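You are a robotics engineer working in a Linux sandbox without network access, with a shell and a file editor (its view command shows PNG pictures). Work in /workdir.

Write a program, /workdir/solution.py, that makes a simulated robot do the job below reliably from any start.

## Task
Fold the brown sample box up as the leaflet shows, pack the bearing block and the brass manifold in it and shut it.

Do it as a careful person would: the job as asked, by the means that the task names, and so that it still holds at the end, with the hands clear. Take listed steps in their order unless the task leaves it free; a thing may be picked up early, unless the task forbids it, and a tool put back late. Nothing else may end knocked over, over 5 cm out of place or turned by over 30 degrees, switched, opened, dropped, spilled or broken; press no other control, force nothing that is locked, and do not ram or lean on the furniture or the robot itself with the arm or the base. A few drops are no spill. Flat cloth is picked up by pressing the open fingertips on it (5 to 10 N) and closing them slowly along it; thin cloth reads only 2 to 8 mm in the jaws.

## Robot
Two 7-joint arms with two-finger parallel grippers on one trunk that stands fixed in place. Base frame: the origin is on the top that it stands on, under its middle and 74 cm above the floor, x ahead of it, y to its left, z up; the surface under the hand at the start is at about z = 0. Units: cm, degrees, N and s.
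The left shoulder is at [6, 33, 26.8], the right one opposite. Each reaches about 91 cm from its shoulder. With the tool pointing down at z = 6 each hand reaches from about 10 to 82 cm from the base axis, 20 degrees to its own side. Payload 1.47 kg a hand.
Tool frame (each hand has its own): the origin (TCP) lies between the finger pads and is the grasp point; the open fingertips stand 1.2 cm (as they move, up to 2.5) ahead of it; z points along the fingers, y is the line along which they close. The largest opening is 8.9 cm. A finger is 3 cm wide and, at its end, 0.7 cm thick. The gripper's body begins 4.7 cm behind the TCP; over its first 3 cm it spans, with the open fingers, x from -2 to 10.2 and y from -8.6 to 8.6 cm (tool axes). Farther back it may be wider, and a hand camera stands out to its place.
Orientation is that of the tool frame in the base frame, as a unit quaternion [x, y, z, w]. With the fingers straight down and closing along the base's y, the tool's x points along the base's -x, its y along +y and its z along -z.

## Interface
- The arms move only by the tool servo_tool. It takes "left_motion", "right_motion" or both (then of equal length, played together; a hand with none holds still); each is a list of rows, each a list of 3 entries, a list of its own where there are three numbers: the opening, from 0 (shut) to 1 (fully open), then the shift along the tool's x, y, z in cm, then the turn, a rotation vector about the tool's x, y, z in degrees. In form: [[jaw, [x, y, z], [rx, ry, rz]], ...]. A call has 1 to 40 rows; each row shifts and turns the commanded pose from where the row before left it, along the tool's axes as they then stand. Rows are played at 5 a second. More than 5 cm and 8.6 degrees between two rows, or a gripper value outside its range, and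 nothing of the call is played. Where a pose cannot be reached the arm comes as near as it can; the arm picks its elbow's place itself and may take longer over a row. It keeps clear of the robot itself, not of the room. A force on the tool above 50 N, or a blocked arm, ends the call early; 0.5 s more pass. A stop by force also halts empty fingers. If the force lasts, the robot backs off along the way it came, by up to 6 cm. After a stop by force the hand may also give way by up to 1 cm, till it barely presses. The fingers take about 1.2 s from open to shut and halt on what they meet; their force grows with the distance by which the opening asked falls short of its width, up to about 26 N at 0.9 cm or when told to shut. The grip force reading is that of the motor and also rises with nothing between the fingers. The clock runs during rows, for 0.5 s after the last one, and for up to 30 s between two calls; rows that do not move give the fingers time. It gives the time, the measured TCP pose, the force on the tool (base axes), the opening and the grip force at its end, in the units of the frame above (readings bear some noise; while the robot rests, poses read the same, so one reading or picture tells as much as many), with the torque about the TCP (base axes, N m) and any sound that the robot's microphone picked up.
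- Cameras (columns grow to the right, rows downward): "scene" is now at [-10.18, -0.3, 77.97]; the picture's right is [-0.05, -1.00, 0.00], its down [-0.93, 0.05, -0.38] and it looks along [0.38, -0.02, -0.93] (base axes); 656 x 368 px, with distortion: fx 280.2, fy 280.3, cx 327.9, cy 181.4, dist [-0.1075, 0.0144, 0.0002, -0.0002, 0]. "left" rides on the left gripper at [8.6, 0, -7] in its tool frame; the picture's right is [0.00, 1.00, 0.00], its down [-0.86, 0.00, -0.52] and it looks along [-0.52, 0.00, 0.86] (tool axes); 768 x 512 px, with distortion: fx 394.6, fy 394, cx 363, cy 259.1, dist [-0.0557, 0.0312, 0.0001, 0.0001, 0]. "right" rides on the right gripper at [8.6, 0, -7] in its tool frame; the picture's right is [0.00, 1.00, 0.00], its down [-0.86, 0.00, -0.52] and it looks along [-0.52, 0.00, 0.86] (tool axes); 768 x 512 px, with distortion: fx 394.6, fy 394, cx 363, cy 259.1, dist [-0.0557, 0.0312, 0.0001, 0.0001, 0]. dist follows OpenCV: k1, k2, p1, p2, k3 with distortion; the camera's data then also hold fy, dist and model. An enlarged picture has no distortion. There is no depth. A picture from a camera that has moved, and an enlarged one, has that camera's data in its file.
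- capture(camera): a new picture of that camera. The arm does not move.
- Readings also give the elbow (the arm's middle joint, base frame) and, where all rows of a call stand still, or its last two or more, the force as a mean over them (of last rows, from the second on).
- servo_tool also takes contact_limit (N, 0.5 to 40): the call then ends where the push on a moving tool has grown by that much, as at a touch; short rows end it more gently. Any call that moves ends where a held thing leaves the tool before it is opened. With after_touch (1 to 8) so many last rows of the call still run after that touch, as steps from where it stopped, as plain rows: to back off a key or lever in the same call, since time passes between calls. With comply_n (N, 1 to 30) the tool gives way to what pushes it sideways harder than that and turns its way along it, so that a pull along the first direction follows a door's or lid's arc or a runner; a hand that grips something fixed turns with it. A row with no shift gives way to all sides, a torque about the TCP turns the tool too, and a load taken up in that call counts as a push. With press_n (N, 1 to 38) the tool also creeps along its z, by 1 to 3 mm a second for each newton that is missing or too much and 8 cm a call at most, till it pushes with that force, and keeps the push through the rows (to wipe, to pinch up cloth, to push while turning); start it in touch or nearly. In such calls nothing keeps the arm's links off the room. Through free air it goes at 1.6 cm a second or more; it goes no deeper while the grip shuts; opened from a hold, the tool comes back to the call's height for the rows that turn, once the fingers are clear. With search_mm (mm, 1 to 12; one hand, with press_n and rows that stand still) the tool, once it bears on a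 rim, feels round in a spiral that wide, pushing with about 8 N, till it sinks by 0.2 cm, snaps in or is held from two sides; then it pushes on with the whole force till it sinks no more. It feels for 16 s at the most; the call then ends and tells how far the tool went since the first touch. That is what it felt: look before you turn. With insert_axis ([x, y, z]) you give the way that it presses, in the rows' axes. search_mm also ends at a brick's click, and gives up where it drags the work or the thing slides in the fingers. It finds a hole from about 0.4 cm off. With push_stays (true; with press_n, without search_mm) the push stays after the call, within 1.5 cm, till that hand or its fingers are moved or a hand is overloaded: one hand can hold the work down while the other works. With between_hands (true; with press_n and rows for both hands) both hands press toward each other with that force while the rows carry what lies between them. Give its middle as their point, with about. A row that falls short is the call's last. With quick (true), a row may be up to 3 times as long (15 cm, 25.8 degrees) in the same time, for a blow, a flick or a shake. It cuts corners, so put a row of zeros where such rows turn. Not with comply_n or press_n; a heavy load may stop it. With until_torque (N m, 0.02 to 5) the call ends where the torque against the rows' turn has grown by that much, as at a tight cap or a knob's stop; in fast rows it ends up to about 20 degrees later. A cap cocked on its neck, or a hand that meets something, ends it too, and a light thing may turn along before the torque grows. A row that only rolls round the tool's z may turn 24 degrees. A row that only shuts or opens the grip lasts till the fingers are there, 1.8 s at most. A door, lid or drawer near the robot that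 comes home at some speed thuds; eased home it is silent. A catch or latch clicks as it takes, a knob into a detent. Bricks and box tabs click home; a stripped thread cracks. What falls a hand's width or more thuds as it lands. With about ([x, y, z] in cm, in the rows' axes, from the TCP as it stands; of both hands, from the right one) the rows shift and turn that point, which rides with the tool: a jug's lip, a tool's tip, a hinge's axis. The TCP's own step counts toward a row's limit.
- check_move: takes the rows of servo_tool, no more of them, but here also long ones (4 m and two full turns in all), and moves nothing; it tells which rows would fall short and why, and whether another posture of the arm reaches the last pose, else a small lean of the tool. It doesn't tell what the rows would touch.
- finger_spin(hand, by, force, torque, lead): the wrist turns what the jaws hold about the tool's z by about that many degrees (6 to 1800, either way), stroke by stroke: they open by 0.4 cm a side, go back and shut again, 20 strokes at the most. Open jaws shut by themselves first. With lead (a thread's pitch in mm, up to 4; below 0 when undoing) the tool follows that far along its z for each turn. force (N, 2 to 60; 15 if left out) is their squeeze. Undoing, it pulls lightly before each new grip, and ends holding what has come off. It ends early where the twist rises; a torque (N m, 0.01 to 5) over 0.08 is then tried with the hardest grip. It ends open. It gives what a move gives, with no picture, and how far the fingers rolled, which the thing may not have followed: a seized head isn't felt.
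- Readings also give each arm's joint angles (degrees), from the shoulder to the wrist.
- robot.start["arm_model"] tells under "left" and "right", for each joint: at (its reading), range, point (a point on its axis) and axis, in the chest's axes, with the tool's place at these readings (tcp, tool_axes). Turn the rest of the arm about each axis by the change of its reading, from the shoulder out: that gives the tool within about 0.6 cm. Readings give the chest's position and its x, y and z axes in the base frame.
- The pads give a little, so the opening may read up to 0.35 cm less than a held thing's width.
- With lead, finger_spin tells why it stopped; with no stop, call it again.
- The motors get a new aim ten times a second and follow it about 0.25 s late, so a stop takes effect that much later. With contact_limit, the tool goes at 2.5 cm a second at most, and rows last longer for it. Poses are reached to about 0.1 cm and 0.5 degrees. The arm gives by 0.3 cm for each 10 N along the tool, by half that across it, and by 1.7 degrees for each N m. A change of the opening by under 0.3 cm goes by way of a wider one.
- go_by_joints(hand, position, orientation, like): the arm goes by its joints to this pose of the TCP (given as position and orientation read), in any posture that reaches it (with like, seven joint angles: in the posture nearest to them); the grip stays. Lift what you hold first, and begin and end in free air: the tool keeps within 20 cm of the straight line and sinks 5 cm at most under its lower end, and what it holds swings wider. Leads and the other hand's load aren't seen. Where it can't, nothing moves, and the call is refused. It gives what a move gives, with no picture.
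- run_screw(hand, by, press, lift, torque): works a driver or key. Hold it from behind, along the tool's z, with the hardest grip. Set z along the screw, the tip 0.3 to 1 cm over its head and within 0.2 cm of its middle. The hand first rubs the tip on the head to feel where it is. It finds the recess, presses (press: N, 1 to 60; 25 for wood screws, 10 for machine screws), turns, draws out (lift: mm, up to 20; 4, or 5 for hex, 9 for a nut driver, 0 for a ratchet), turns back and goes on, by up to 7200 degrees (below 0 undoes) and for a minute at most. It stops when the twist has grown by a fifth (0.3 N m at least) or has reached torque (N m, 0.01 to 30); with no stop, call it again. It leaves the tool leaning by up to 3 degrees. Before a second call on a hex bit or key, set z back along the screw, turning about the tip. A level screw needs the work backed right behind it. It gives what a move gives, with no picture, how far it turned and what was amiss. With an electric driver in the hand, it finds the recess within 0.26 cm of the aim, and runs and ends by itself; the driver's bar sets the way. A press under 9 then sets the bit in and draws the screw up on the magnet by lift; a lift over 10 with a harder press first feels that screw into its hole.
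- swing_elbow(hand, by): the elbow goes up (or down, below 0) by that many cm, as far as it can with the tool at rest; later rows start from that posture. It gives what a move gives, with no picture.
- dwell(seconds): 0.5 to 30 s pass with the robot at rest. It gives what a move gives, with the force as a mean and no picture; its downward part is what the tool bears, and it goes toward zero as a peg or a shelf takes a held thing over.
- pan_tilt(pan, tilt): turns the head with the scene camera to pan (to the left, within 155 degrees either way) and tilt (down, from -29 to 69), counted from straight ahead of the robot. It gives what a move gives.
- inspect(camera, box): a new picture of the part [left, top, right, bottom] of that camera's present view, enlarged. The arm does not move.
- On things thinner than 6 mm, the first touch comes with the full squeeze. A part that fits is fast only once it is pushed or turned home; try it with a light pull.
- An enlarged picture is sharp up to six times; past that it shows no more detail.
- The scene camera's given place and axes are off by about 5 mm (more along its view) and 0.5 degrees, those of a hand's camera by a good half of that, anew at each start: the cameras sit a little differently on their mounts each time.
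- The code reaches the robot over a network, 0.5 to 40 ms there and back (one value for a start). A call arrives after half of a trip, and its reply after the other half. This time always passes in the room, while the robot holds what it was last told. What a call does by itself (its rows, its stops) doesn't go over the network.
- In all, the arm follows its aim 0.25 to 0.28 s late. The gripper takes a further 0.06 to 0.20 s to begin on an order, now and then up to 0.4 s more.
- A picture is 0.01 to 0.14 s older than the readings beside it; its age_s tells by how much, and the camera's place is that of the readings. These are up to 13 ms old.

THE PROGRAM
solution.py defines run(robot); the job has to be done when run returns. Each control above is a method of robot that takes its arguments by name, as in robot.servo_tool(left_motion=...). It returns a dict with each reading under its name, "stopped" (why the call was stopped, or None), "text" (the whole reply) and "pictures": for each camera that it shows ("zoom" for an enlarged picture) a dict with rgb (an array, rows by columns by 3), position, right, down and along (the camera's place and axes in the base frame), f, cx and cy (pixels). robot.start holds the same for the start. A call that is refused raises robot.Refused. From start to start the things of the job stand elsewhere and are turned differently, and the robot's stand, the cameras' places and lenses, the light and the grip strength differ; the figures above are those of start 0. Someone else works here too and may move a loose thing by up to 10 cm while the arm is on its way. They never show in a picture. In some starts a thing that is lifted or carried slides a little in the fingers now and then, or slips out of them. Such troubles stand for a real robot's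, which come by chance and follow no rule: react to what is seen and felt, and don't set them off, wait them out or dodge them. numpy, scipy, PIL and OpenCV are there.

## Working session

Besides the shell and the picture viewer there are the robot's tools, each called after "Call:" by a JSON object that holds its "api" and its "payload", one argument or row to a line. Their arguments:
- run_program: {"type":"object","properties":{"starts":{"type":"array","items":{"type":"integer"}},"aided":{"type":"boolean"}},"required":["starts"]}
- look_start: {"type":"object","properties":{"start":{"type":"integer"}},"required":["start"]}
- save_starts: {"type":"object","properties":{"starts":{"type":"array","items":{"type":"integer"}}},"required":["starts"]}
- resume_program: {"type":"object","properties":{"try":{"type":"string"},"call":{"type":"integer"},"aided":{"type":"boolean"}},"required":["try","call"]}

Start 0 reads:
time: 0.0
left_position: [36.94, 52.36, 31.91]
left_orientation: [0.0, 1.0, 0.0, 0.0]
left_contact_force: [0.8, -0.2, 0.6]
left_moment: [-0.02, -0.01, -0.01]
left_gripper_width: 8.89
left_grasp_force: 0.0
left_joint angles: [-47.5, -22.8, 12.7, 123.8, 5.0, 78.6, 143.2]
left_elbow: [2.53, 26.99, 55.68]
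right_position: [38.64, 6.45, 31.79]
right_orientation: [0.0, 1.0, 0.0, 0.0]
right_contact_force: [0.6, -0.2, -0.7]
right_moment: [-0.01, 0.0, -0.01]
right_gripper_width: 8.89
right_grasp_force: 0.2
right_joint angles: [46.2, 6.4, 4.5, 94.5, -0.5, 79.1, -129.2]
right_elbow: [11.62, -26.45, 55.14]
chest position: [-0.02, -0.0, 26.8]
chest axes: [[1.0, 0.0, 0.0], [0.0, 1.0, 0.0], [0.0, 0.0, 1.0]]
head pan, tilt: [-3.0, 67.9]
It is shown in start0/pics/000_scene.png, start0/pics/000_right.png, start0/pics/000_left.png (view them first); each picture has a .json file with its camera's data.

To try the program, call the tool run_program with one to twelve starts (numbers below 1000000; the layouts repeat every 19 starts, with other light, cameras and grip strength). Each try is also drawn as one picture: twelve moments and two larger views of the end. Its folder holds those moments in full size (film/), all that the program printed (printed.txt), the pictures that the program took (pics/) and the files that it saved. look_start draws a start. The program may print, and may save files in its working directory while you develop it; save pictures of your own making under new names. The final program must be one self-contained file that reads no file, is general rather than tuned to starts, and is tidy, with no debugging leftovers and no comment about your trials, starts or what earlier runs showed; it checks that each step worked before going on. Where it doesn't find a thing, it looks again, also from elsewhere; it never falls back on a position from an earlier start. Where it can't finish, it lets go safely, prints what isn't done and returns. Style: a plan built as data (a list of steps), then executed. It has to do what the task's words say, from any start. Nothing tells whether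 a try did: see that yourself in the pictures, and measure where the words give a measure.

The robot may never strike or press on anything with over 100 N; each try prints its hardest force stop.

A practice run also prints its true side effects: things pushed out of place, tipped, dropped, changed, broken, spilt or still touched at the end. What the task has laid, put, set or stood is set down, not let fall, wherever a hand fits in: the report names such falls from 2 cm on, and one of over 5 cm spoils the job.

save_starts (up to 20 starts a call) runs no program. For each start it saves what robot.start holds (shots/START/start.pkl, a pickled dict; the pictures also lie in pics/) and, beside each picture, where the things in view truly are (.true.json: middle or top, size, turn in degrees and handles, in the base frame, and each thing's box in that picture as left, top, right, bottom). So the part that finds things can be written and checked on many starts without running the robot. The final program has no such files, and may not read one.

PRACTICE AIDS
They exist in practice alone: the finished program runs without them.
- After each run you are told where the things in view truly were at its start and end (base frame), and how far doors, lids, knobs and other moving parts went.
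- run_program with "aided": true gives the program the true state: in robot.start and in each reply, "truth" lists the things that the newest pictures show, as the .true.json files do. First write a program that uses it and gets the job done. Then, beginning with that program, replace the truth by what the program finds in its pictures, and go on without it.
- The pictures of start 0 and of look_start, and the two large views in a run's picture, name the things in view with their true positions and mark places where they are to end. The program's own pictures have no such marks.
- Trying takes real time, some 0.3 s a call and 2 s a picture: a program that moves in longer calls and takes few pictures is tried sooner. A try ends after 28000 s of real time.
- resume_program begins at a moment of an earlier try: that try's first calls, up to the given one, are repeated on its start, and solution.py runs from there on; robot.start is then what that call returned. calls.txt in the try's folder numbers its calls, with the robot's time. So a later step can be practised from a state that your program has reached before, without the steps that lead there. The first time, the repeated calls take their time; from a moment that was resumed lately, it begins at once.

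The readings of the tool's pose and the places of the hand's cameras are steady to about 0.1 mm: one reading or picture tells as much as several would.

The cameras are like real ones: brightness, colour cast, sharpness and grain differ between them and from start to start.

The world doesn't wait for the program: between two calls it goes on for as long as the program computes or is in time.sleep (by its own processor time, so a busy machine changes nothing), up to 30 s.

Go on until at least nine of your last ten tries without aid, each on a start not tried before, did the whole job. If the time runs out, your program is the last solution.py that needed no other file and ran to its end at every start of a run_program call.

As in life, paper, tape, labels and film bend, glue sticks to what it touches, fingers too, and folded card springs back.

```bash
cd /workdir; ls -laR . | head -50; cat start0/pics/*.json; nproc; free -g; python3 -V
```

```text
.:
total 16
drwxr-xr-x  4 agent agent 4096 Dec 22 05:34 .
drwxr-xr-x 22 root  root  4096 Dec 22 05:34 ..
drwxr-xr-x  2 agent agent 4096 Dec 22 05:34 pics
drwxr-xr-x  3 agent agent 4096 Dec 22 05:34 start0

./pics:
total 8
drwxr-xr-x 2 agent agent 4096 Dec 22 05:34 .
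drwxr-xr-x 4 agent agent 4096 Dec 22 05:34 ..

./start0:
total 12
drwxr-xr-x 3 agent agent 4096 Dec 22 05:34 .
drwxr-xr-x 4 agent agent 4096 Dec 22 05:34 ..
drwxr-xr-x 2 agent agent 4096 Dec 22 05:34 pics

./start0/pics:
total 1180
drwxr-xr-x 2 agent agent   4096 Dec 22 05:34 .
drwxr-xr-x 3 agent agent   4096 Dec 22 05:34 ..
-rw-r--r-- 1 agent agent    267 Jan  1  1970 000_left.json
-rw-r--r-- 1 agent agent 426627 Jan  1  1970 000_left.png
-rw-r--r-- 1 agent agent    268 Jan  1  1970 000_right.json
-rw-r--r-- 1 agent agent 434487 Jan  1  1970 000_right.png
-rw-r--r-- 1 agent agent    275 Jan  1  1970 000_scene.json
-rw-r--r-- 1 agent agent 317395 Jan  1  1970 000_scene.png
{"position": [28.35, 52.32, 39.03], "right": [0.0013, 1.0, 0.0007], "down": [0.856, -0.0015, 0.517], "along": [0.517, -0.0001, -0.856], "f": 394.6, "cx": 363.0, "cy": 259.1, "fy": 394.0, "dist": [-0.0557, 0.0312, 0.0001, 0.0001, 0], "model": "radial", "age_s": 0.112}{"position": [30.02, 6.44, 38.72], "right": [0.0011, 1.0, 0.0012], "down": [0.8557, -0.0016, 0.5175], "along": [0.5175, 0.0004, -0.8557], "f": 394.6, "cx": 363.0, "cy": 259.1, "fy": 394.0, "dist": [-0.0557, 0.0312, 0.0001, 0.0001, 0], "model": "radial", "age_s": 0.11}{"position": [-10.18, -0.3, 77.97], "right": [-0.0517, -0.9987, 0.0], "down": [-0.9254, 0.0479, -0.3759], "along": [0.3754, -0.0194, -0.9267], "f": 280.2, "cx": 327.9, "cy": 181.4, "fy": 280.3, "dist": [-0.1075, 0.0144, 0.0002, -0.0002, 0], "model": "radial", "age_s": 0.102}2
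               total        used        free      shared  buff/cache   available
Mem:               3           0           3           0           0           3
Swap:              0           0           0
Python 3.13.15
```

View /workdir/start0/pics/000_scene.png

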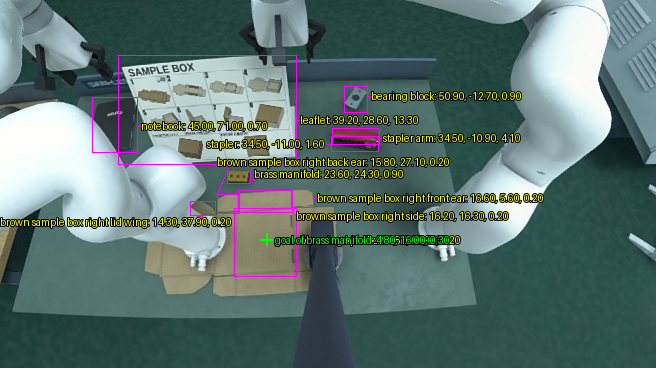

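View /workdir/start0/pics/000_right.png

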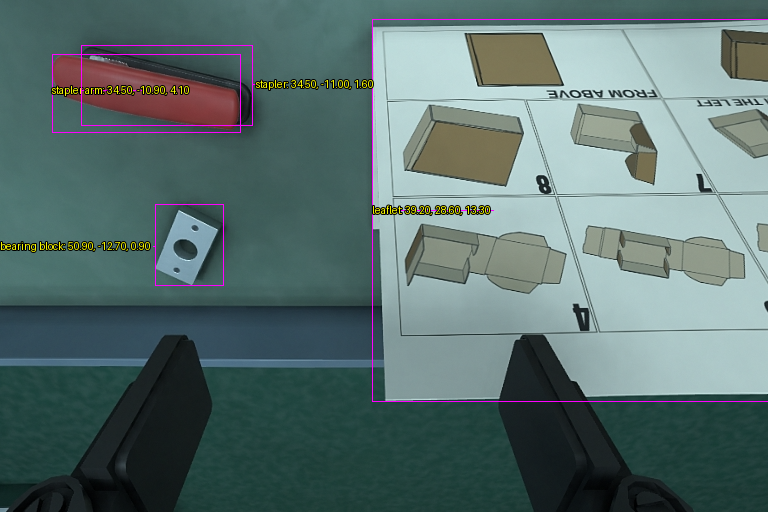

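View /workdir/start0/pics/000_left.png

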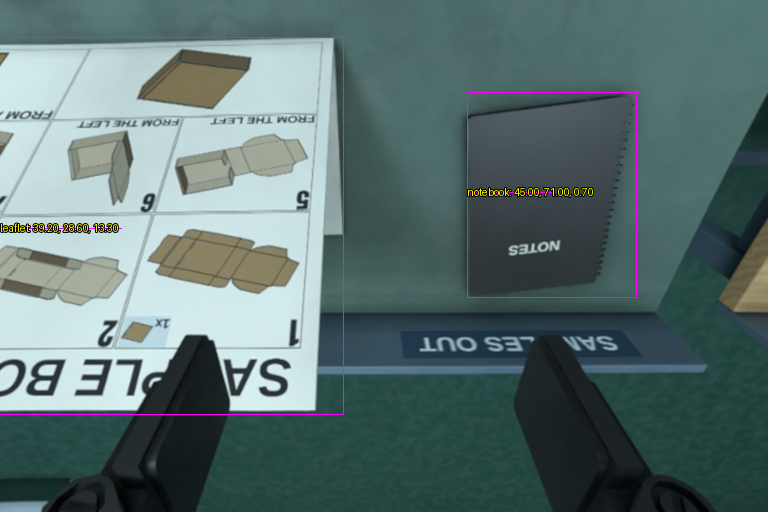

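Call:
{"api": "save_starts", "payload": {
  "starts": [0,1,2,3,4,5,6,7,8,9,10,11,12,13,14,15,16,17,18]
}}

```text
shots/0: start.pkl, pics/000_scene.true.json, pics/000_right.true.json, pics/000_left.true.json
shots/1: start.pkl, pics/000_scene.true.json, pics/000_right.true.json, pics/000_left.true.json
shots/2: start.pkl, pics/000_scene.true.json, pics/000_right.true.json, pics/000_left.true.json
shots/3: start.pkl, pics/000_scene.true.json, pics/000_right.true.json, pics/000_left.true.json
shots/4: start.pkl, pics/000_scene.true.json, pics/000_right.true.json, pics/000_left.true.json
shots/5: start.pkl, pics/000_scene.true.json, pics/000_right.true.json, pics/000_left.true.json
shots/6: start.pkl, pics/000_scene.true.json, pics/000_right.true.json, pics/000_left.true.json
shots/7: start.pkl, pics/000_scene.true.json, pics/000_right.true.json, pics/000_left.true.json
shots/8: start.pkl, pics/000_scene.true.json, pics/000_right.true.json, pics/000_left.true.json
shots/9: start.pkl, pics/000_scene.true.json, pics/000_right.true.json, pics/000_left.true.json
shots/10: start.pkl, pics/000_scene.true.json, pics/000_right.true.json, pics/000_left.true.json
shots/11: start.pkl, pics/000_scene.true.json, pics/000_right.true.json, pics/000_left.true.json
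shots/12: start.pkl, pics/000_scene.true.json, pics/000_right.true.json, pics/000_left.true.json
shots/13: start.pkl, pics/000_scene.true.json, pics/000_right.true.json, pics/000_left.true.json
shots/14: start.pkl, pics/000_scene.true.json, pics/000_right.true.json, pics/000_left.true.json
shots/15: start.pkl, pics/000_scene.true.json, pics/000_right.true.json, pics/000_left.true.json
shots/16: start.pkl, pics/000_scene.true.json, pics/000_right.true.json, pics/000_left.true.json
shots/17: start.pkl, pics/000_scene.true.json, pics/000_right.true.json, pics/000_left.true.json
shots/18: start.pkl, pics/000_scene.true.json, pics/000_right.true.json, pics/000_left.true.json
```

```bash
cd /workdir; ls shots/0 shots/0/pics; cat shots/0/pics/000_scene.true.json; echo; python3 -c "
import pickle
d=pickle.load(open('shots/0/start.pkl','rb'))
for k,v in d.items():
    if k!='pictures': print(k,':',v)
    else:
        for c,p in v.items(): print(c,{a:(b if a!='rgb' else b.shape) for a,b in p.items()})
"; pip list 2>/dev/null
```

```text
shots/0:
pics
start.pkl

shots/0/pics:
000_left.json
000_left.png
000_left.true.json
000_right.json
000_right.png
000_right.true.json
000_scene.json
000_scene.png
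000_scene.true.json
{"time_s": 0.0, "things": [{"name": "brown sample box", "centre": [4.8, 15.9, 0.2], "size": [17.3, 16.3, 0.3], "yaw": 2.0, "tilt": 0, "foot_top_z": [0.0, 0.3], "box": [234, 208, 296, 276]}, {"name": "bearing block", "centre": [50.9, -12.7, 0.9], "size": [8.4, 4.4, 1.7], "yaw": 148.0, "tilt": 0, "foot_top_z": [0.0, 1.7], "box": [344, 86, 367, 112]}, {"name": "brown sample box inside", "top": [4.8, 16.0, 0.3], "size": [14.6, 12.6], "yaw": 2.0}, {"name": "brass manifold", "centre": [23.6, 24.3, 0.9], "size": [6.0, 3.2, 1.7], "yaw": 85.0, "tilt": 0, "foot_top_z": [0.0, 1.7], "box": [227, 171, 250, 183]}, {"name": "leaflet", "centre": [39.2, 28.6, 13.3], "size": [42.0, 19.3, 26.5], "yaw": -89.0, "tilt": 0, "foot_top_z": [0.0, 26.5], "box": [118, 55, 296, 164]}, {"name": "stapler arm", "centre": [34.5, -10.9, 4.1], "handles": [[33.6, -14.9, 5.6]], "moves": "turns", "axis": [0.97, -0.23, 0.0], "pivot": [35.9, -5.3, 2.4], "now": -0.0, "shut_open": [0.0, 9.0], "box": [332, 128, 379, 144]}, {"name": "stapler", "centre": [34.5, -11.0, 1.6], "size": [15.0, 3.8, 3.2], "yaw": 77.0, "tilt": 0, "foot_top_z": [0.0, 3.2], "box": [331, 136, 378, 151]}, {"name": "notebook", "centre": [45.0, 71.0, 0.7], "size": [15.5, 21.0, 1.3], "yaw": -82.0, "tilt": 0, "foot_top_z": [0.0, 1.3], "box": [92, 97, 137, 152]}, {"name": "brown sample box right front ear", "centre": [16.6, 5.6, 0.2], "handles": [[16.3, 3.3, 0.2]], "moves": "turns", "axis": [-1.0, -0.04, 0.0], "pivot": [16.6, 8.5, 0.2], "now": -0.0, "shut_open": [90.0, 0.0], "box": [291, 189, 313, 207]}, {"name": "brown sample box right side", "centre": [16.2, 16.3, 0.2], "moves": "turns", "axis": [0.04, -1.0, 0.0], "pivot": [13.5, 16.2, 0.2], "now": -0.0, "shut_open": [90.0, 0.0], "box": [238, 190, 292, 212]}, {"name": "brown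 sample box right lid wing", "centre": [14.3, 37.9, 0.2], "handles": [[16.0, 39.3, 0.2]], "moves": "turns", "axis": [0.04, -1.0, 0.0], "pivot": [12.2, 37.5, 0.2], "now": 0.0, "shut_open": [90.0, 0.0], "box": [190, 201, 215, 215]}, {"name": "brown sample box right back ear", "centre": [15.8, 27.1, 0.2], "handles": [[15.3, 29.3, 0.2]], "moves": "turns", "axis": [1.0, 0.04, 0.0], "pivot": [16.0, 24.1, 0.2], "now": 0.0, "shut_open": [90.0, 0.0], "box": [217, 194, 239, 213]}]}
stopped : None
text : time: 0.0
left_position: [36.94, 52.36, 31.91]
left_orientation: [0.0, 1.0, 0.0, 0.0]
left_contact_force: [0.8, -0.2, 0.6]
left_moment: [-0.02, -0.01, -0.01]
left_gripper_width: 8.89
left_grasp_force: 0.0
left_joint angles: [-47.5, -22.8, 12.7, 123.8, 5.0, 78.6, 143.2]
left_elbow: [2.53, 26.99, 55.68]
right_position: [38.64, 6.45, 31.79]
right_orientation: [0.0, 1.0, 0.0, 0.0]
right_contact_force: [0.6, -0.2, -0.7]
right_moment: [-0.01, 0.0, -0.01]
right_gripper_width: 8.89
right_grasp_force: 0.2
right_joint angles: [46.2, 6.4, 4.5, 94.5, -0.5, 79.1, -129.2]
right_elbow: [11.62, -26.45, 55.14]
chest position: [-0.02, -0.0, 26.8]
chest axes: [[1.0, 0.0, 0.0], [0.0, 1.0, 0.0], [0.0, 0.0, 1.0]]
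head pan, tilt: [-3.0, 67.9]
time : 0.0
left_position : [36.94, 52.36, 31.91]
left_orientation : [0.0, 1.0, 0.0, 0.0]
left_contact_force : [0.8, -0.2, 0.6]
left_moment : [-0.02, -0.01, -0.01]
left_gripper_width : 8.89
left_grasp_force : 0.0
left_joint angles : [-47.5, -22.8, 12.7, 123.8, 5.0, 78.6, 143.2]
left_elbow : [2.53, 26.99, 55.68]
right_position : [38.64, 6.45, 31.79]
right_orientation : [0.0, 1.0, 0.0, 0.0]
right_contact_force : [0.6, -0.2, -0.7]
right_moment : [-0.01, 0.0, -0.01]
right_gripper_width : 8.89
right_grasp_force : 0.2
right_joint angles : [46.2, 6.4, 4.5, 94.5, -0.5, 79.1, -129.2]
right_elbow : [11.62, -26.45, 55.14]
chest position : [-0.02, -0.0, 26.8]
chest axes : [[1.0, 0.0, 0.0], [0.0, 1.0, 0.0], [0.0, 0.0, 1.0]]
head pan, tilt : [-3.0, 67.9]
scene {'position': array([-10.18,  -0.3 ,  77.97]), 'right': array([-0.0517, -0.9987,  0.    ]), 'down': array([-0.9254,  0.0479, -0.3759]), 'along': array([ 0.3754, -0.0194, -0.9267]), 'f': 280.2, 'cx': 327.9, 'cy': 181.4, 'fy': 280.3, 'dist': array([-0.1075,  0.0144,  0.0002, -0.0002,  0.    ]), 'model': 'radial', 'age_s': 0.102, 'rgb': (368, 656, 3)}
right {'position': array([30.02,  6.44, 38.72]), 'right': array([0.0011, 1.    , 0.0012]), 'down': array([ 0.8557, -0.0016,  0.5175]), 'along': array([ 5.175e-01,  4.000e-04, -8.557e-01]), 'f': 394.6, 'cx': 363.0, 'cy': 259.1, 'fy': 394.0, 'dist': array([-0.0557,  0.0312,  0.0001,  0.0001,  0.    ]), 'model': 'radial', 'age_s': 0.11, 'rgb': (512, 768, 3)}
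left {'position': array([28.35, 52.32, 39.03]), 'right': array([1.3e-03, 1.0e+00, 7.0e-04]), 'down': array([ 0.856 , -0.0015,  0.517 ]), 'along': array([ 5.17e-01, -1.00e-04, -8.56e-01]), 'f': 394.6, 'cx': 363.0, 'cy': 259.1, 'fy': 394.0, 'dist': array([-0.0557,  0.0312,  0.0001,  0.0001,  0.    ]), 'model': 'radial', 'age_s': 0.112, 'rgb': (512, 768, 3)}
arm_model : {'left': {'at': [-47.49, -22.83, 12.65, 123.78, 4.97, 78.61, 143.21], 'range': [[-175.0, 175.0], [-116.0, 118.0], [-175.0, 175.0], [-3.0, 181.0], [-175.0, 175.0], [-95.0, 178.0], [-175.0, 175.0]], 'point': [[6.0, 33.0, 0.0], [6.0, 33.0, 0.0], [-1.68, 24.62, 27.01], [2.36, 27.32, 29.0], [30.87, 47.8, 29.79], [30.87, 47.8, 29.79], [36.95, 52.35, 20.09]], 'axis': [[0.0, 0.0, -1.0], [-0.7372, 0.6757, 0.0], [0.2622, 0.286, -0.9216], [-0.5829, 0.8081, 0.085], [-0.7851, -0.587, 0.1977], [-0.5988, 0.8009, 0.0001], [0.0002, 0.0, 1.0]], 'slides': [False, False, False, False, False, False, False], 'tcp': [36.95, 52.35, 5.11], 'tool_axes': [[-1.0, 0.0, 0.0002], [0.0, 1.0, 0.0], [-0.0002, 0.0, -1.0]]}, 'right': {'at': [46.22, 6.43, 4.49, 94.48, -0.51, 79.1, -129.22], 'range': [[-175.0, 175.0], [-116.0, 118.0], [-175.0, 175.0], [-3.0, 181.0], [-175.0, 175.0], [-95.0, 178.0], [-175.0, 175.0]], 'point': [[6.0, -33.0, 0.0], [6.0, -33.0, 0.0], [8.27, -30.63, 29.12], [11.57, -26.59, 28.53], [33.82, 0.55, 29.67], [33.82, 0.55, 29.67], [38.63, 6.44, 19.98]], 'axis': [[0.0, 0.0, 1.0], [-0.722, 0.6919, 0.0], [0.0774, 0.0808, 0.9937], [-0.7735, 0.6337, 0.0088], [0.621, 0.7607, -0.1889], [-0.7746, 0.6324, 0.0], [0.0001, 0.0001, -1.0]], 'slides': [False, False, False, False, False, False, False], 'tcp': [38.63, 6.44, 5.0], 'tool_axes': [[-1.0, 0.0001, -0.0001], [0.0001, 1.0, 0.0001], [0.0001, 0.0001, -1.0]]}}
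```

```bash
cd /workdir; mkdir -p v; python3 -c "
import cv2, numpy as np
ims=[cv2.imread(f'shots/{i}/pics/000_scene.png') for i in range(19)]
for i,im in enumerate(ims): cv2.putText(im,str(i),(5,25),0,0.9,(0,255,255),2)
ims.append(ims[0]*0)
for k in range(2):
    sub=ims[k*10:(k+1)*10]
    cv2.imwrite(f'v/sheet{k}.png',np.vstack([np.hstack(sub[i*2:i*2+2]) for i in range(5)]))
"
```

```text
(no output)
```

View /workdir/v/sheet0.png

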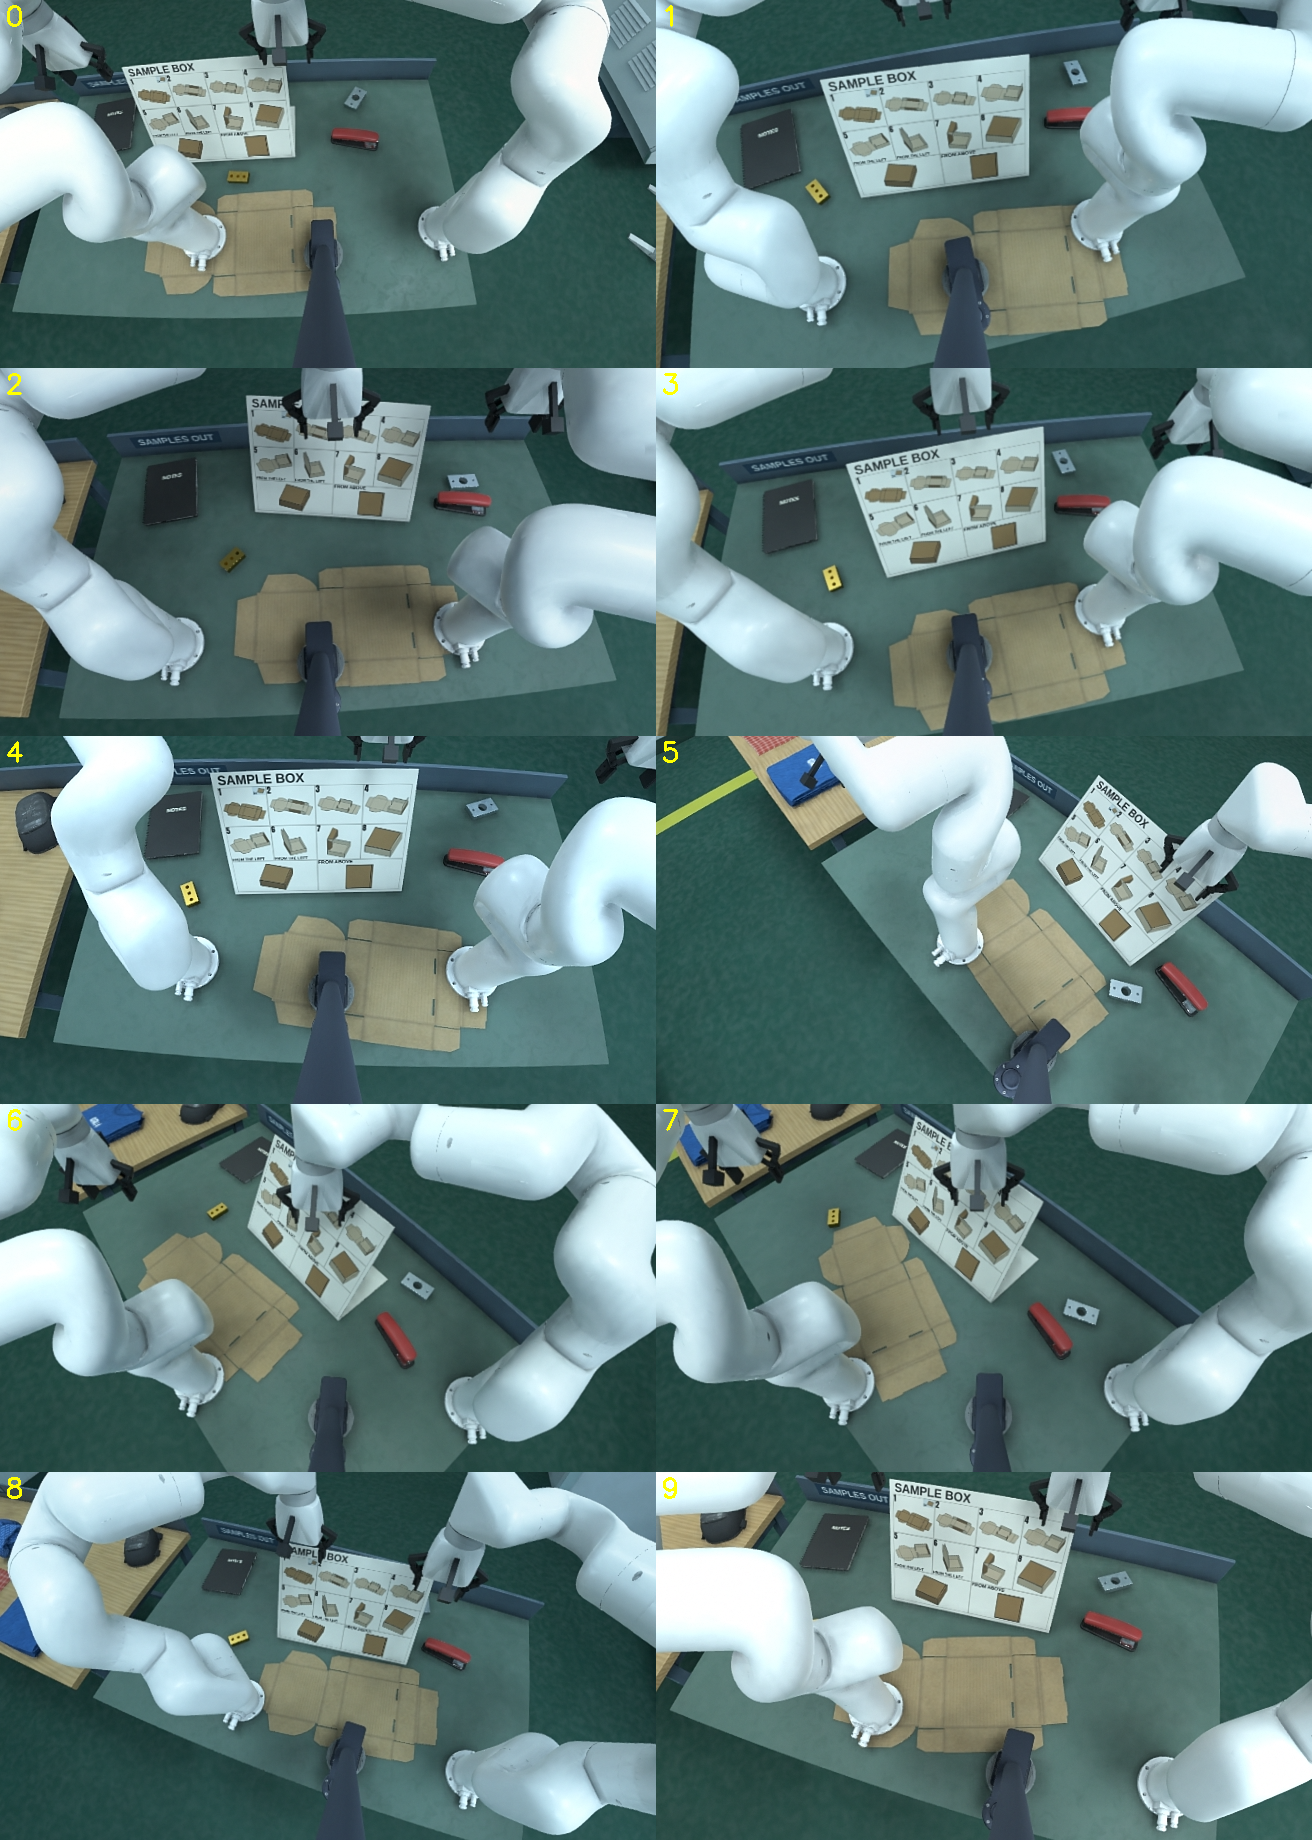

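View /workdir/v/sheet1.png

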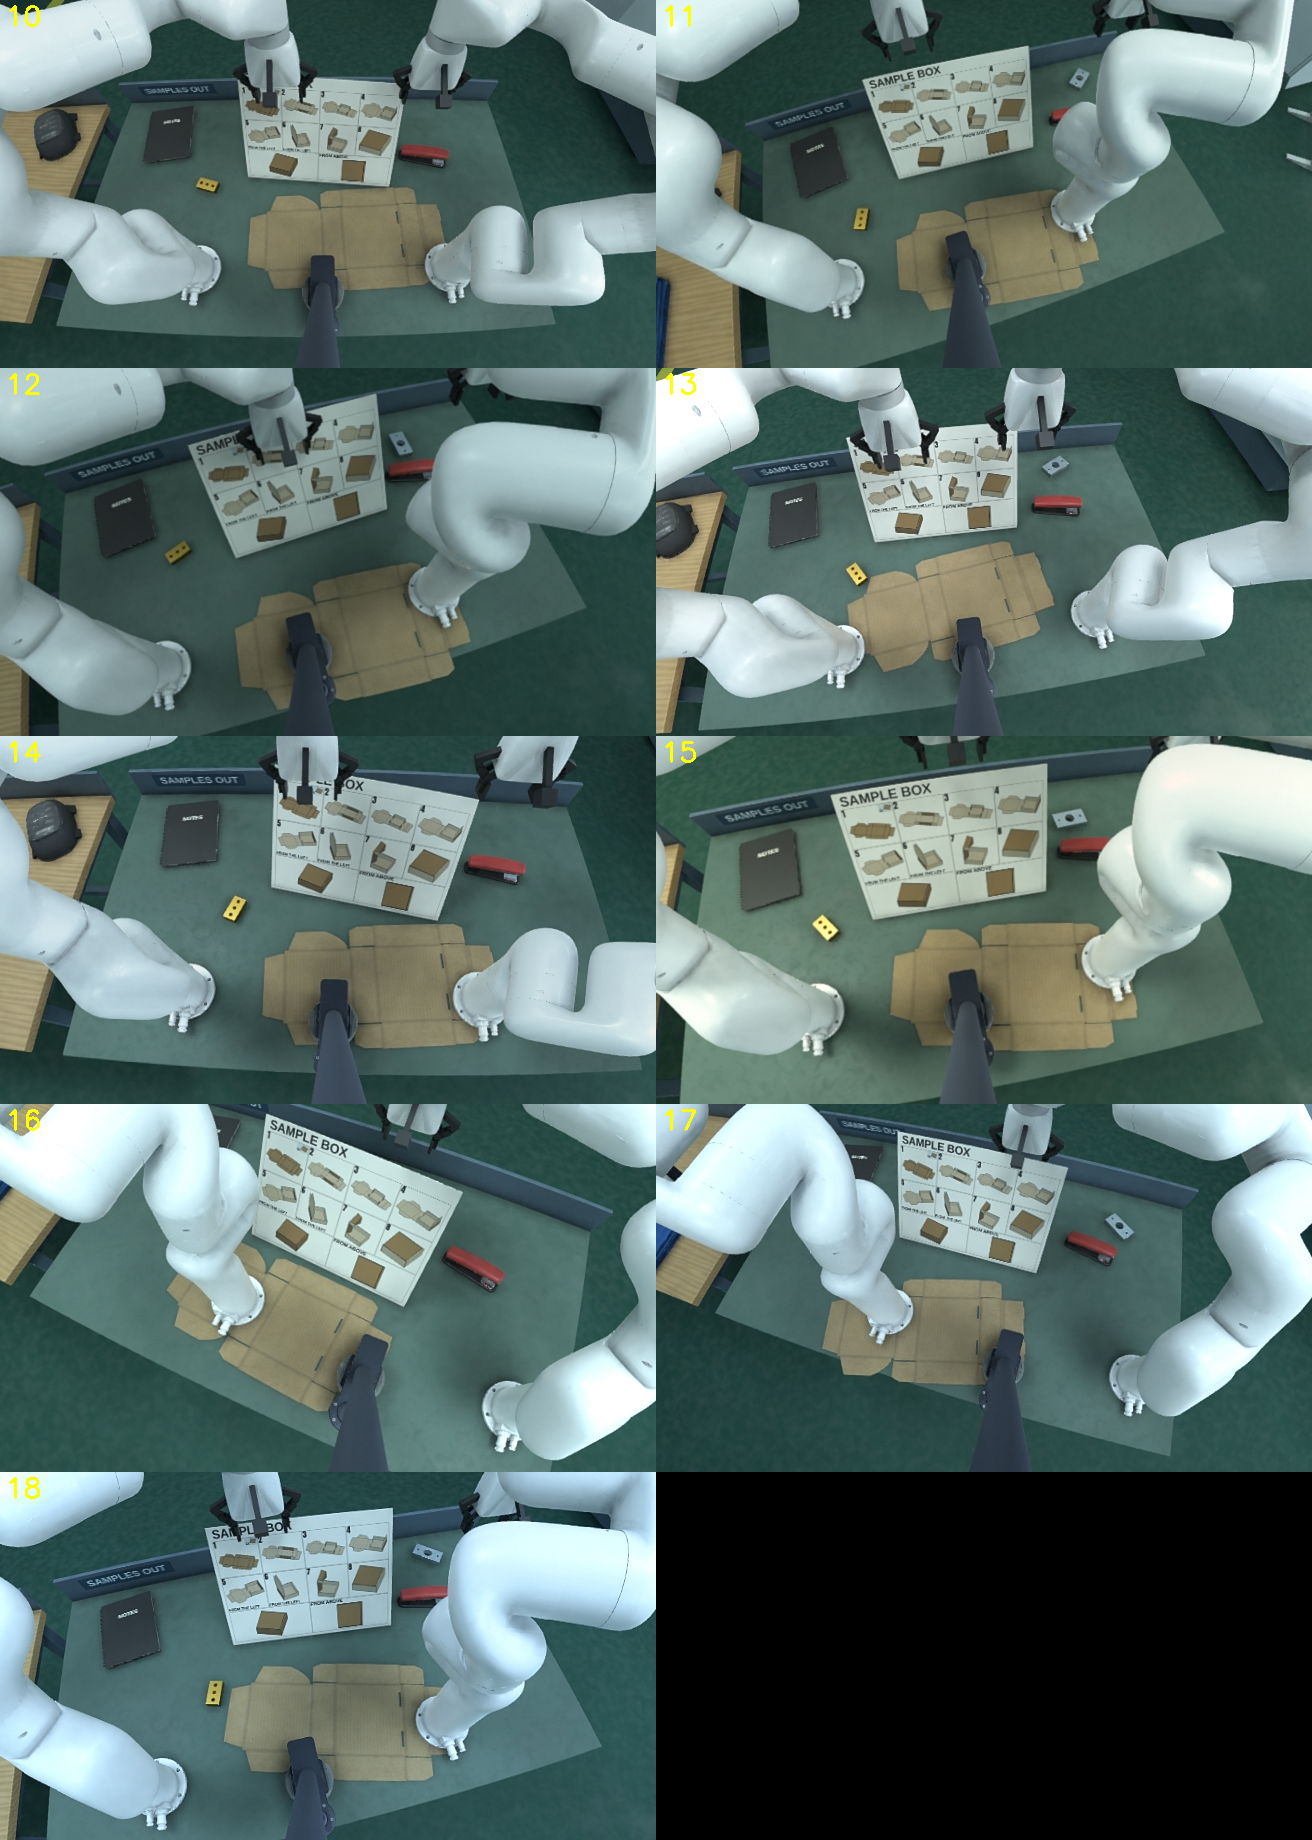

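```bash
cd /workdir; python3 -c "
import json,pickle
for i in range(19):
    th={}
    for c in ['scene','left','right']:
        for t in json.load(open(f'shots/{i}/pics/000_{c}.true.json'))['things']: th[t['name']]=t
    d=pickle.load(open(f'shots/{i}/start.pkl','rb'))
    print(i,'L',d['left_position'],'R',d['right_position'],d['chest position'],d['head pan, tilt'])
    for n,t in th.items():
        if 'size' in t and 'inside' not in n: print('    ',n,t.get('centre'),t['size'],t['yaw'])
"
```

```text
0 L [36.94, 52.36, 31.91] R [38.64, 6.45, 31.79] [-0.02, -0.0, 26.8] [-3.0, 67.9]
     brown sample box [4.8, 15.9, 0.2] [17.3, 16.3, 0.3] 2.0
     bearing block [50.9, -12.7, 0.9] [8.4, 4.4, 1.7] 148.0
     brass manifold [23.6, 24.3, 0.9] [6.0, 3.2, 1.7] 85.0
     leaflet [39.2, 28.6, 13.3] [42.0, 19.3, 26.5] -89.0
     stapler [34.5, -11.0, 1.6] [15.0, 3.8, 3.2] 77.0
     notebook [45.0, 71.0, 0.7] [15.5, 21.0, 1.3] -82.0
1 L [52.89, -2.49, 26.85] R [41.0, -49.24, 27.45] [-0.01, 0.0, 26.81] [-13.0, 66.7]
     brown sample box [-0.3, -16.4, 0.2] [17.3, 16.3, 0.3] -9.0
     bearing block [50.4, -42.5, 0.9] [8.4, 4.4, 1.7] -180.0
     brass manifold [28.7, 32.1, 0.9] [6.0, 3.2, 1.7] -148.0
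     leaflet [33.0, -0.2, 13.3] [42.0, 19.3, 26.5] -94.0
     stapler [34.5, -36.0, 1.6] [15.0, 3.8, 3.2] 77.0
2 L [38.93, -4.34, 31.41] R [39.04, -40.97, 31.83] [0.02, -0.0, 26.8] [-3.2, 63.7]
     brown sample box [9.0, -14.2, 0.2] [17.3, 16.3, 0.3] -1.0
     bearing block [47.7, -43.6, 0.9] [8.4, 4.4, 1.7] -88.0
     brass manifold [26.8, 21.1, 0.9] [6.0, 3.2, 1.7] 136.0
     leaflet [47.7, -6.2, 13.3] [42.0, 19.3, 26.5] -98.0
     stapler [39.5, -41.0, 1.6] [15.0, 3.8, 3.2] 77.0
3 L [38.86, -4.9, 31.88] R [33.52, -51.71, 24.04] [-0.01, 0.01, 26.81] [-8.5, 65.0]
     brown sample box [-0.3, -15.6, 0.2] [17.3, 16.3, 0.3] 2.0
     bearing block [51.1, -35.3, 0.9] [8.4, 4.4, 1.7] 7.0
     brass manifold [23.5, 31.8, 0.9] [6.0, 3.2, 1.7] -161.0
     leaflet [33.6, -1.9, 13.3] [42.0, 19.3, 26.5] -84.0
     stapler [34.5, -36.0, 1.6] [15.0, 3.8, 3.2] 77.0
4 L [45.41, -8.85, 26.34] R [36.2, -53.71, 34.17] [0.01, -0.0, 26.8] [2.5, 69.4]
     brown sample box [3.3, -16.3, 0.2] [17.3, 16.3, 0.3] -6.0
     bearing block [53.3, -41.4, 0.9] [8.4, 4.4, 1.7] -67.0
     brass manifold [23.4, 36.6, 0.9] [6.0, 3.2, 1.7] -153.0
     leaflet [34.7, 4.6, 13.3] [42.0, 19.3, 26.5] -87.0
     stapler [34.5, -36.0, 1.6] [15.0, 3.8, 3.2] 77.0
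5 L [6.86, 73.04, 26.28] R [46.22, 2.56, 24.98] [-0.0, 0.01, 26.79] [47.8, 62.4]
     brown sample box [15.6, 13.8, 0.2] [17.3, 16.3, 0.3] -7.0
     bearing block [28.4, -6.2, 0.9] [8.4, 4.4, 1.7] -58.0
     brass manifold [22.0, 54.8, 0.9] [6.0, 3.2, 1.7] 104.0
     leaflet [48.5, 16.0, 13.3] [42.0, 19.3, 26.5] -100.0
     stapler [39.5, -16.0, 1.6] [15.0, 3.8, 3.2] 77.0
6 L [37.22, 52.15, 30.48] R [38.64, 6.42, 24.61] [0.01, 0.0, 26.8] [4.9, 60.7]
     brown sample box [24.7, 29.7, 0.2] [17.3, 16.3, 0.3] -36.0
     bearing block [36.7, -20.9, 0.9] [8.4, 4.4, 1.7] 55.0
     brass manifold [58.8, 42.0, 0.9] [6.0, 3.2, 1.7] -41.0
     leaflet [46.1, 9.1, 13.3] [42.0, 19.3, 26.5] -133.0
7 L [41.15, 49.12, 32.12] R [39.04, 2.76, 27.26] [-0.01, -0.02, 26.8] [1.7, 61.5]
     brown sample box [23.6, 26.1, 0.2] [17.3, 16.3, 0.3] -63.0
     bearing block [25.4, -23.1, 0.9] [8.4, 4.4, 1.7] -111.0
     brass manifold [55.4, 48.3, 0.9] [6.0, 3.2, 1.7] -168.0
     leaflet [49.4, 8.5, 13.3] [42.0, 19.3, 26.5] -134.0
     stapler [20.2, -14.5, 1.6] [15.0, 3.8, 3.2] 32.0
8 L [39.14, 24.69, 29.74] R [38.13, -8.86, 29.86] [0.01, -0.02, 26.81] [18.3, 63.6]
     brown sample box [16.5, -2.4, 0.2] [17.3, 16.3, 0.3] 7.0
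     bearing block [57.7, -10.8, 0.9] [8.4, 4.4, 1.7] 13.0
     brass manifold [24.2, 43.5, 0.9] [6.0, 3.2, 1.7] -47.0
     leaflet [40.1, 11.9, 13.3] [42.0, 19.3, 26.5] -85.0
     stapler [39.5, -21.0, 1.6] [15.0, 3.8, 3.2] 77.0
9 L [39.79, 41.74, 34.09] R [46.26, 0.8, 26.89] [0.02, -0.02, 26.82] [15.6, 64.4]
     brown sample box [16.6, 11.4, 0.2] [17.3, 16.3, 0.3] 17.0
     bearing block [55.8, -15.6, 0.9] [8.4, 4.4, 1.7] -57.0
     leaflet [44.8, 20.0, 13.3] [42.0, 19.3, 26.5] -89.0
     stapler [39.5, -16.0, 1.6] [15.0, 3.8, 3.2] 77.0
     notebook [50.0, 66.0, 0.7] [15.5, 21.0, 1.3] -82.0
10 L [38.04, 9.29, 29.8] R [39.69, -23.84, 27.66] [0.01, -0.01, 26.8] [-0.8, 62.0]
     brown sample box [15.3, -13.6, 0.2] [17.3, 16.3, 0.3] 2.0
     brass manifold [30.4, 34.0, 0.9] [6.0, 3.2, 1.7] 74.0
     leaflet [41.2, 0.6, 13.3] [42.0, 19.3, 26.5] -95.0
     stapler [39.5, -31.0, 1.6] [15.0, 3.8, 3.2] 77.0
11 L [46.26, -1.67, 31.5] R [39.9, -52.09, 30.85] [0.01, 0.01, 26.79] [-17.2, 65.7]
     brown sample box [1.8, -16.0, 0.2] [17.3, 16.3, 0.3] -8.0
     bearing block [49.5, -56.1, 0.9] [8.4, 4.4, 1.7] -50.0
     brass manifold [21.6, 24.5, 0.9] [6.0, 3.2, 1.7] -19.0
     leaflet [39.3, -9.5, 13.3] [42.0, 19.3, 26.5] -93.0
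     stapler [34.5, -46.0, 1.6] [15.0, 3.8, 3.2] 77.0
12 L [38.68, -6.03, 23.23] R [37.56, -48.25, 29.68] [-0.0, 0.0, 26.79] [-16.9, 65.6]
     brown sample box [1.7, -17.7, 0.2] [17.3, 16.3, 0.3] -4.0
     bearing block [50.9, -42.0, 0.9] [8.4, 4.4, 1.7] -179.0
     brass manifold [33.9, 26.1, 0.9] [6.0, 3.2, 1.7] -66.0
     leaflet [39.3, -8.5, 13.3] [42.0, 19.3, 26.5] -86.0
     stapler [39.5, -41.0, 1.6] [15.0, 3.8, 3.2] 77.0
13 L [38.0, 9.47, 30.32] R [35.54, -16.41, 34.16] [-0.0, 0.0, 26.79] [-8.4, 62.7]
     brown sample box [15.6, -2.5, 0.2] [17.3, 16.3, 0.3] 7.0
     bearing block [56.1, -35.2, 0.9] [8.4, 4.4, 1.7] -60.0
     brass manifold [26.1, 29.0, 0.9] [6.0, 3.2, 1.7] -147.0
     leaflet [44.9, 3.0, 13.3] [42.0, 19.3, 26.5] -92.0
     stapler [39.5, -31.0, 1.6] [15.0, 3.8, 3.2] 77.0
14 L [38.76, 5.53, 28.61] R [35.51, -29.67, 33.56] [0.02, 0.01, 26.8] [2.5, 65.5]
     brown sample box [9.9, -17.8, 0.2] [17.3, 16.3, 0.3] 3.0
     brass manifold [26.5, 24.6, 0.9] [6.0, 3.2, 1.7] -21.0
     leaflet [38.6, -6.1, 13.3] [42.0, 19.3, 26.5] -101.0
     stapler [39.5, -41.0, 1.6] [15.0, 3.8, 3.2] 77.0
15 L [38.91, -4.52, 33.4] R [39.43, -50.89, 24.93] [-0.01, -0.01, 26.81] [-10.0, 67.4]
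     brown sample box [3.9, -17.5, 0.2] [17.3, 16.3, 0.3] -9.0
     bearing block [45.3, -34.5, 0.9] [8.4, 4.4, 1.7] 95.0
     brass manifold [25.2, 30.1, 0.9] [6.0, 3.2, 1.7] -142.0
     leaflet [35.3, -2.0, 13.3] [42.0, 19.3, 26.5] -90.0
     stapler [34.5, -36.0, 1.6] [15.0, 3.8, 3.2] 77.0
16 L [6.84, 73.03, 31.82] R [45.51, 8.38, 23.97] [-0.0, -0.01, 26.8] [23.0, 67.9]
     brown sample box [5.1, 16.6, 0.2] [17.3, 16.3, 0.3] -4.0
     bearing block [50.1, -0.6, 0.9] [8.4, 4.4, 1.7] 117.0
     brass manifold [25.9, 45.7, 0.9] [6.0, 3.2, 1.7] -89.0
     leaflet [30.7, 16.5, 13.3] [42.0, 19.3, 26.5] -95.0
     stapler [34.5, -16.0, 1.6] [15.0, 3.8, 3.2] 77.0
17 L [6.82, 73.03, 29.4] R [45.56, 8.13, 23.38] [-0.01, -0.0, 26.81] [16.3, 67.7]
     brown sample box [6.0, 16.1, 0.2] [17.3, 16.3, 0.3] 15.0
     bearing block [50.4, -23.9, 0.9] [8.4, 4.4, 1.7] 51.0
     brass manifold [25.4, 52.4, 0.9] [6.0, 3.2, 1.7] 128.0
     leaflet [37.8, 18.4, 13.3] [42.0, 19.3, 26.5] -91.0
     stapler [39.5, -16.0, 1.6] [15.0, 3.8, 3.2] 77.0
18 L [46.27, -1.0, 29.36] R [40.42, -49.74, 26.06] [-0.0, -0.01, 26.8] [-13.5, 62.9]
     brown sample box [11.0, -16.6, 0.2] [17.3, 16.3, 0.3] -15.0
     bearing block [55.7, -48.2, 0.9] [8.4, 4.4, 1.7] -129.0
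     brass manifold [25.2, 18.3, 0.9] [6.0, 3.2, 1.7] 166.0
     leaflet [45.6, -9.3, 13.3] [42.0, 19.3, 26.5] -95.0
     stapler [39.5, -41.0, 1.6] [15.0, 3.8, 3.2] 77.0
```

```bash
cd /workdir; cat > solution.py <<'EOF'
import cv2, numpy as np
def run(robot):
    def sv(n,p): cv2.imwrite(n+'.png', p['rgb'][:,:,::-1])
    r=robot.inspect(camera='scene',box=[200,20,420,165]); sv('leaf',r['pictures']['zoom'])
    print(r['text']); print({k:v for k,v in r['pictures']['zoom'].items() if k!='rgb'})
    for i,b in enumerate([[215,45,315,100],[315,45,420,100],[220,85,320,140],[315,85,415,140],[225,115,410,165],[240,170,500,330]]):
        r=robot.inspect(camera='scene',box=b); sv('leaf%d'%i,r['pictures']['zoom'])
    for t in robot.start.get('truth',[]): print(t)
    print(robot.start.keys())
    print([a for a in dir(robot) if not a.startswith('_')])
EOF
```

```text
(no output)
```

Call:
{"api": "run_program", "payload": {
  "starts": [4],
  "aided": true
}}

```text
start 4: the program ran to its end; ended at 0 s after 7 calls; force stops 0; side effects: none; picture: runs/002_start4/film.png
truly, at the start (base frame, cm): brown sample box middle [3.3, -16.3, 0.2], turned -6.0 degrees; bearing block middle [53.3, -41.4, 0.9], turned -67.0 degrees; brown sample box inside top [3.4, -16.1, 0.3], turned -6.0 degrees; brass manifold middle [23.4, 36.6, 0.9], turned -153.0 degrees; leaflet middle [34.7, 4.6, 13.3], turned -87.0 degrees; stapler arm middle [34.5, -35.9, 4.1], turned to -0.0 degrees (shut 0.0, open 9.0); stapler middle [34.5, -36.0, 1.6], turned 77.0 degrees; brown sample box right back ear middle [15.8, -6.8, 0.2], turned to 0.0 degrees (shut 90.0, open 0.0); brown sample box right side middle [14.7, -17.5, 0.2], turned to -0.0 degrees (shut 90.0, open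 0.0); brown sample box right lid wing middle [15.8, 4.2, 0.2], turned to 0.0 degrees (shut 90.0, open 0.0)
truly, at the end (base frame, cm): brown sample box middle [3.3, -16.3, 0.2], turned -6.0 degrees; bearing block middle [53.3, -41.4, 0.9], turned -67.0 degrees; brown sample box inside top [3.4, -16.1, 0.3], turned -6.0 degrees; brass manifold middle [23.4, 36.6, 0.9], turned -153.0 degrees; leaflet middle [34.7, 4.6, 13.3], turned -87.0 degrees; stapler arm middle [34.5, -35.9, 4.1], turned to -0.0 degrees (shut 0.0, open 9.0); stapler middle [34.5, -36.0, 1.6], turned 77.0 degrees; brown sample box right back ear middle [15.8, -6.8, 0.2], turned to 0.0 degrees (shut 90.0, open 0.0); brown sample box right side middle [14.7, -17.5, 0.2], turned to -0.0 degrees (shut 90.0, open 0.0); brown sample box right lid wing middle [15.8, 4.2, 0.2], turned to 0.0 degrees (shut 90.0, open 0.0)
truly, parts that move: stapler arm turns from 0 (shut) to 9 (open) degrees: -0 at the start, -0 to -0 on the way, -0 at the end; brown sample box right back ear turns from 90 (shut) to 0 (open) degrees: 0 at the start, 0 to 0 on the way, 0 at the end; brown sample box right side turns from 90 (shut) to 0 (open) degrees: -0 at the start, -0 to -0 on the way, -0 at the end; brown sample box right lid wing turns from 90 (shut) to 0 (open) degrees: 0 at the start, 0 to 0 on the way, 0 at the end
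2.46 times; it has an f, cx and cy of its own
{'position': array([-10.38,   0.25,  77.82]), 'right': array([ 0.0441, -0.999 ,  0.    ]), 'down': array([-0.9352, -0.0413, -0.3517]), 'along': array([ 0.3513,  0.0155, -0.9361]), 'f': 828.2, 'cx': 374.6, 'cy': 413.3, 'age_s': 0.047}
{'name': 'brown sample box', 'centre': [3.3, -16.3, 0.2], 'size': [17.3, 16.3, 0.3], 'yaw': -6.0, 'tilt': 0, 'foot_top_z': [0.0, 0.3]}
{'name': 'bearing block', 'centre': [53.3, -41.4, 0.9], 'size': [8.4, 4.4, 1.7], 'yaw': -67.0, 'tilt': 0, 'foot_top_z': [0.0, 1.7]}
{'name': 'brown sample box inside', 'top': [3.4, -16.1, 0.3], 'size': [14.6, 12.6], 'yaw': -6.0}
{'name': 'brass manifold', 'centre': [23.4, 36.6, 0.9], 'size': [6.0, 3.2, 1.7], 'yaw': -153.0, 'tilt': 0, 'foot_top_z': [0.0, 1.7]}
{'name': 'leaflet', 'centre': [34.7, 4.6, 13.3], 'size': [42.0, 19.3, 26.5], 'yaw': -87.0, 'tilt': 0, 'foot_top_z': [0.0, 26.5]}
{'name': 'stapler arm', 'centre': [34.5, -35.9, 4.1], 'handles': [[33.6, -39.9, 5.6]], 'moves': 'turns', 'axis': [0.97, -0.23, 0.0], 'pivot': [35.9, -30.3, 2.4], 'now': -0.0, 'shut_open': [0.0, 9.0]}
{'name': 'stapler', 'centre': [34.5, -36.0, 1.6], 'size': [15.0, 3.8, 3.2], 'yaw': 77.0, 'tilt': 0, 'foot_top_z': [0.0, 3.2]}
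{'name': 'brown sample box right back ear', 'centre': [15.8, -6.8, 0.2], 'handles': [[15.6, -4.5, 0.2]], 'moves': 'turns', 'axis': [0.99, -0.1, 0.0], 'pivot': [15.6, -9.7, 0.2], 'now': 0.0, 'shut_open': [90.0, 0.0]}
{'name': 'brown sample box right side', 'centre': [14.7, -17.5, 0.2], 'moves': 'turns', 'axis': [-0.1, -0.99, 0.0], 'pivot': [11.9, -17.2, 0.2], 'now': -0.0, 'shut_open': [90.0, 0.0]}
{'name': 'brown sample box right lid wing', 'centre': [15.8, 4.2, 0.2], 'handles': [[17.7, 5.3, 0.2]], 'moves': 'turns', 'axis': [-0.1, -0.99, 0.0], 'pivot': [13.7, 4.1, 0.2], 'now': 0.0, 'shut_open': [90.0, 0.0]}
dict_keys(['stopped', 'text', 'time', 'left_position', 'left_orientation', 'left_contact_force', 'left_moment', 'left_gripper_width', 'left_grasp_force', 'left_joint angles', 'left_elbow', 'right_position', 'right_orientation', 'right_contact_force', 'right_moment', 'right_gripper_width', 'right_grasp_force', 'right_joint angles', 'right_elbow', 'chest position', 'chest axes', 'head pan, tilt', 'truth', 'pictures', 'arm_model'])
['Refused', 'start']
```

```bash
cd /workdir; ls -R runs | head -50; cat runs/002_start4/calls.txt
```

```text
runs:
002_start4

runs/002_start4:
calls.txt
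film
film.png
leaf.png
leaf0.png
leaf1.png
leaf2.png
leaf3.png
leaf4.png
leaf5.png
pics
printed.txt
solution.py

runs/002_start4/film:
00_0s.png
01_0s.png
02_0s.png
03_0s.png
04_0s.png
05_0s.png
06_0s.png
07_0s.png
08_0s.png
09_0s.png
10_0s.png
11_0s.png

runs/002_start4/pics:
000_left.json
000_left.png
000_right.json
000_right.png
000_scene.json
000_scene.png
001_zoom.json
001_zoom.png
002_zoom.json
002_zoom.png
003_zoom.json
003_zoom.png
004_zoom.json
004_zoom.png
005_zoom.json
005_zoom.png
006_zoom.json
1 0.1 s inspect
2 0.1 s inspect
3 0.2 s inspect
4 0.2 s inspect
5 0.3 s inspect
6 0.4 s inspect
7 0.4 s inspect
```

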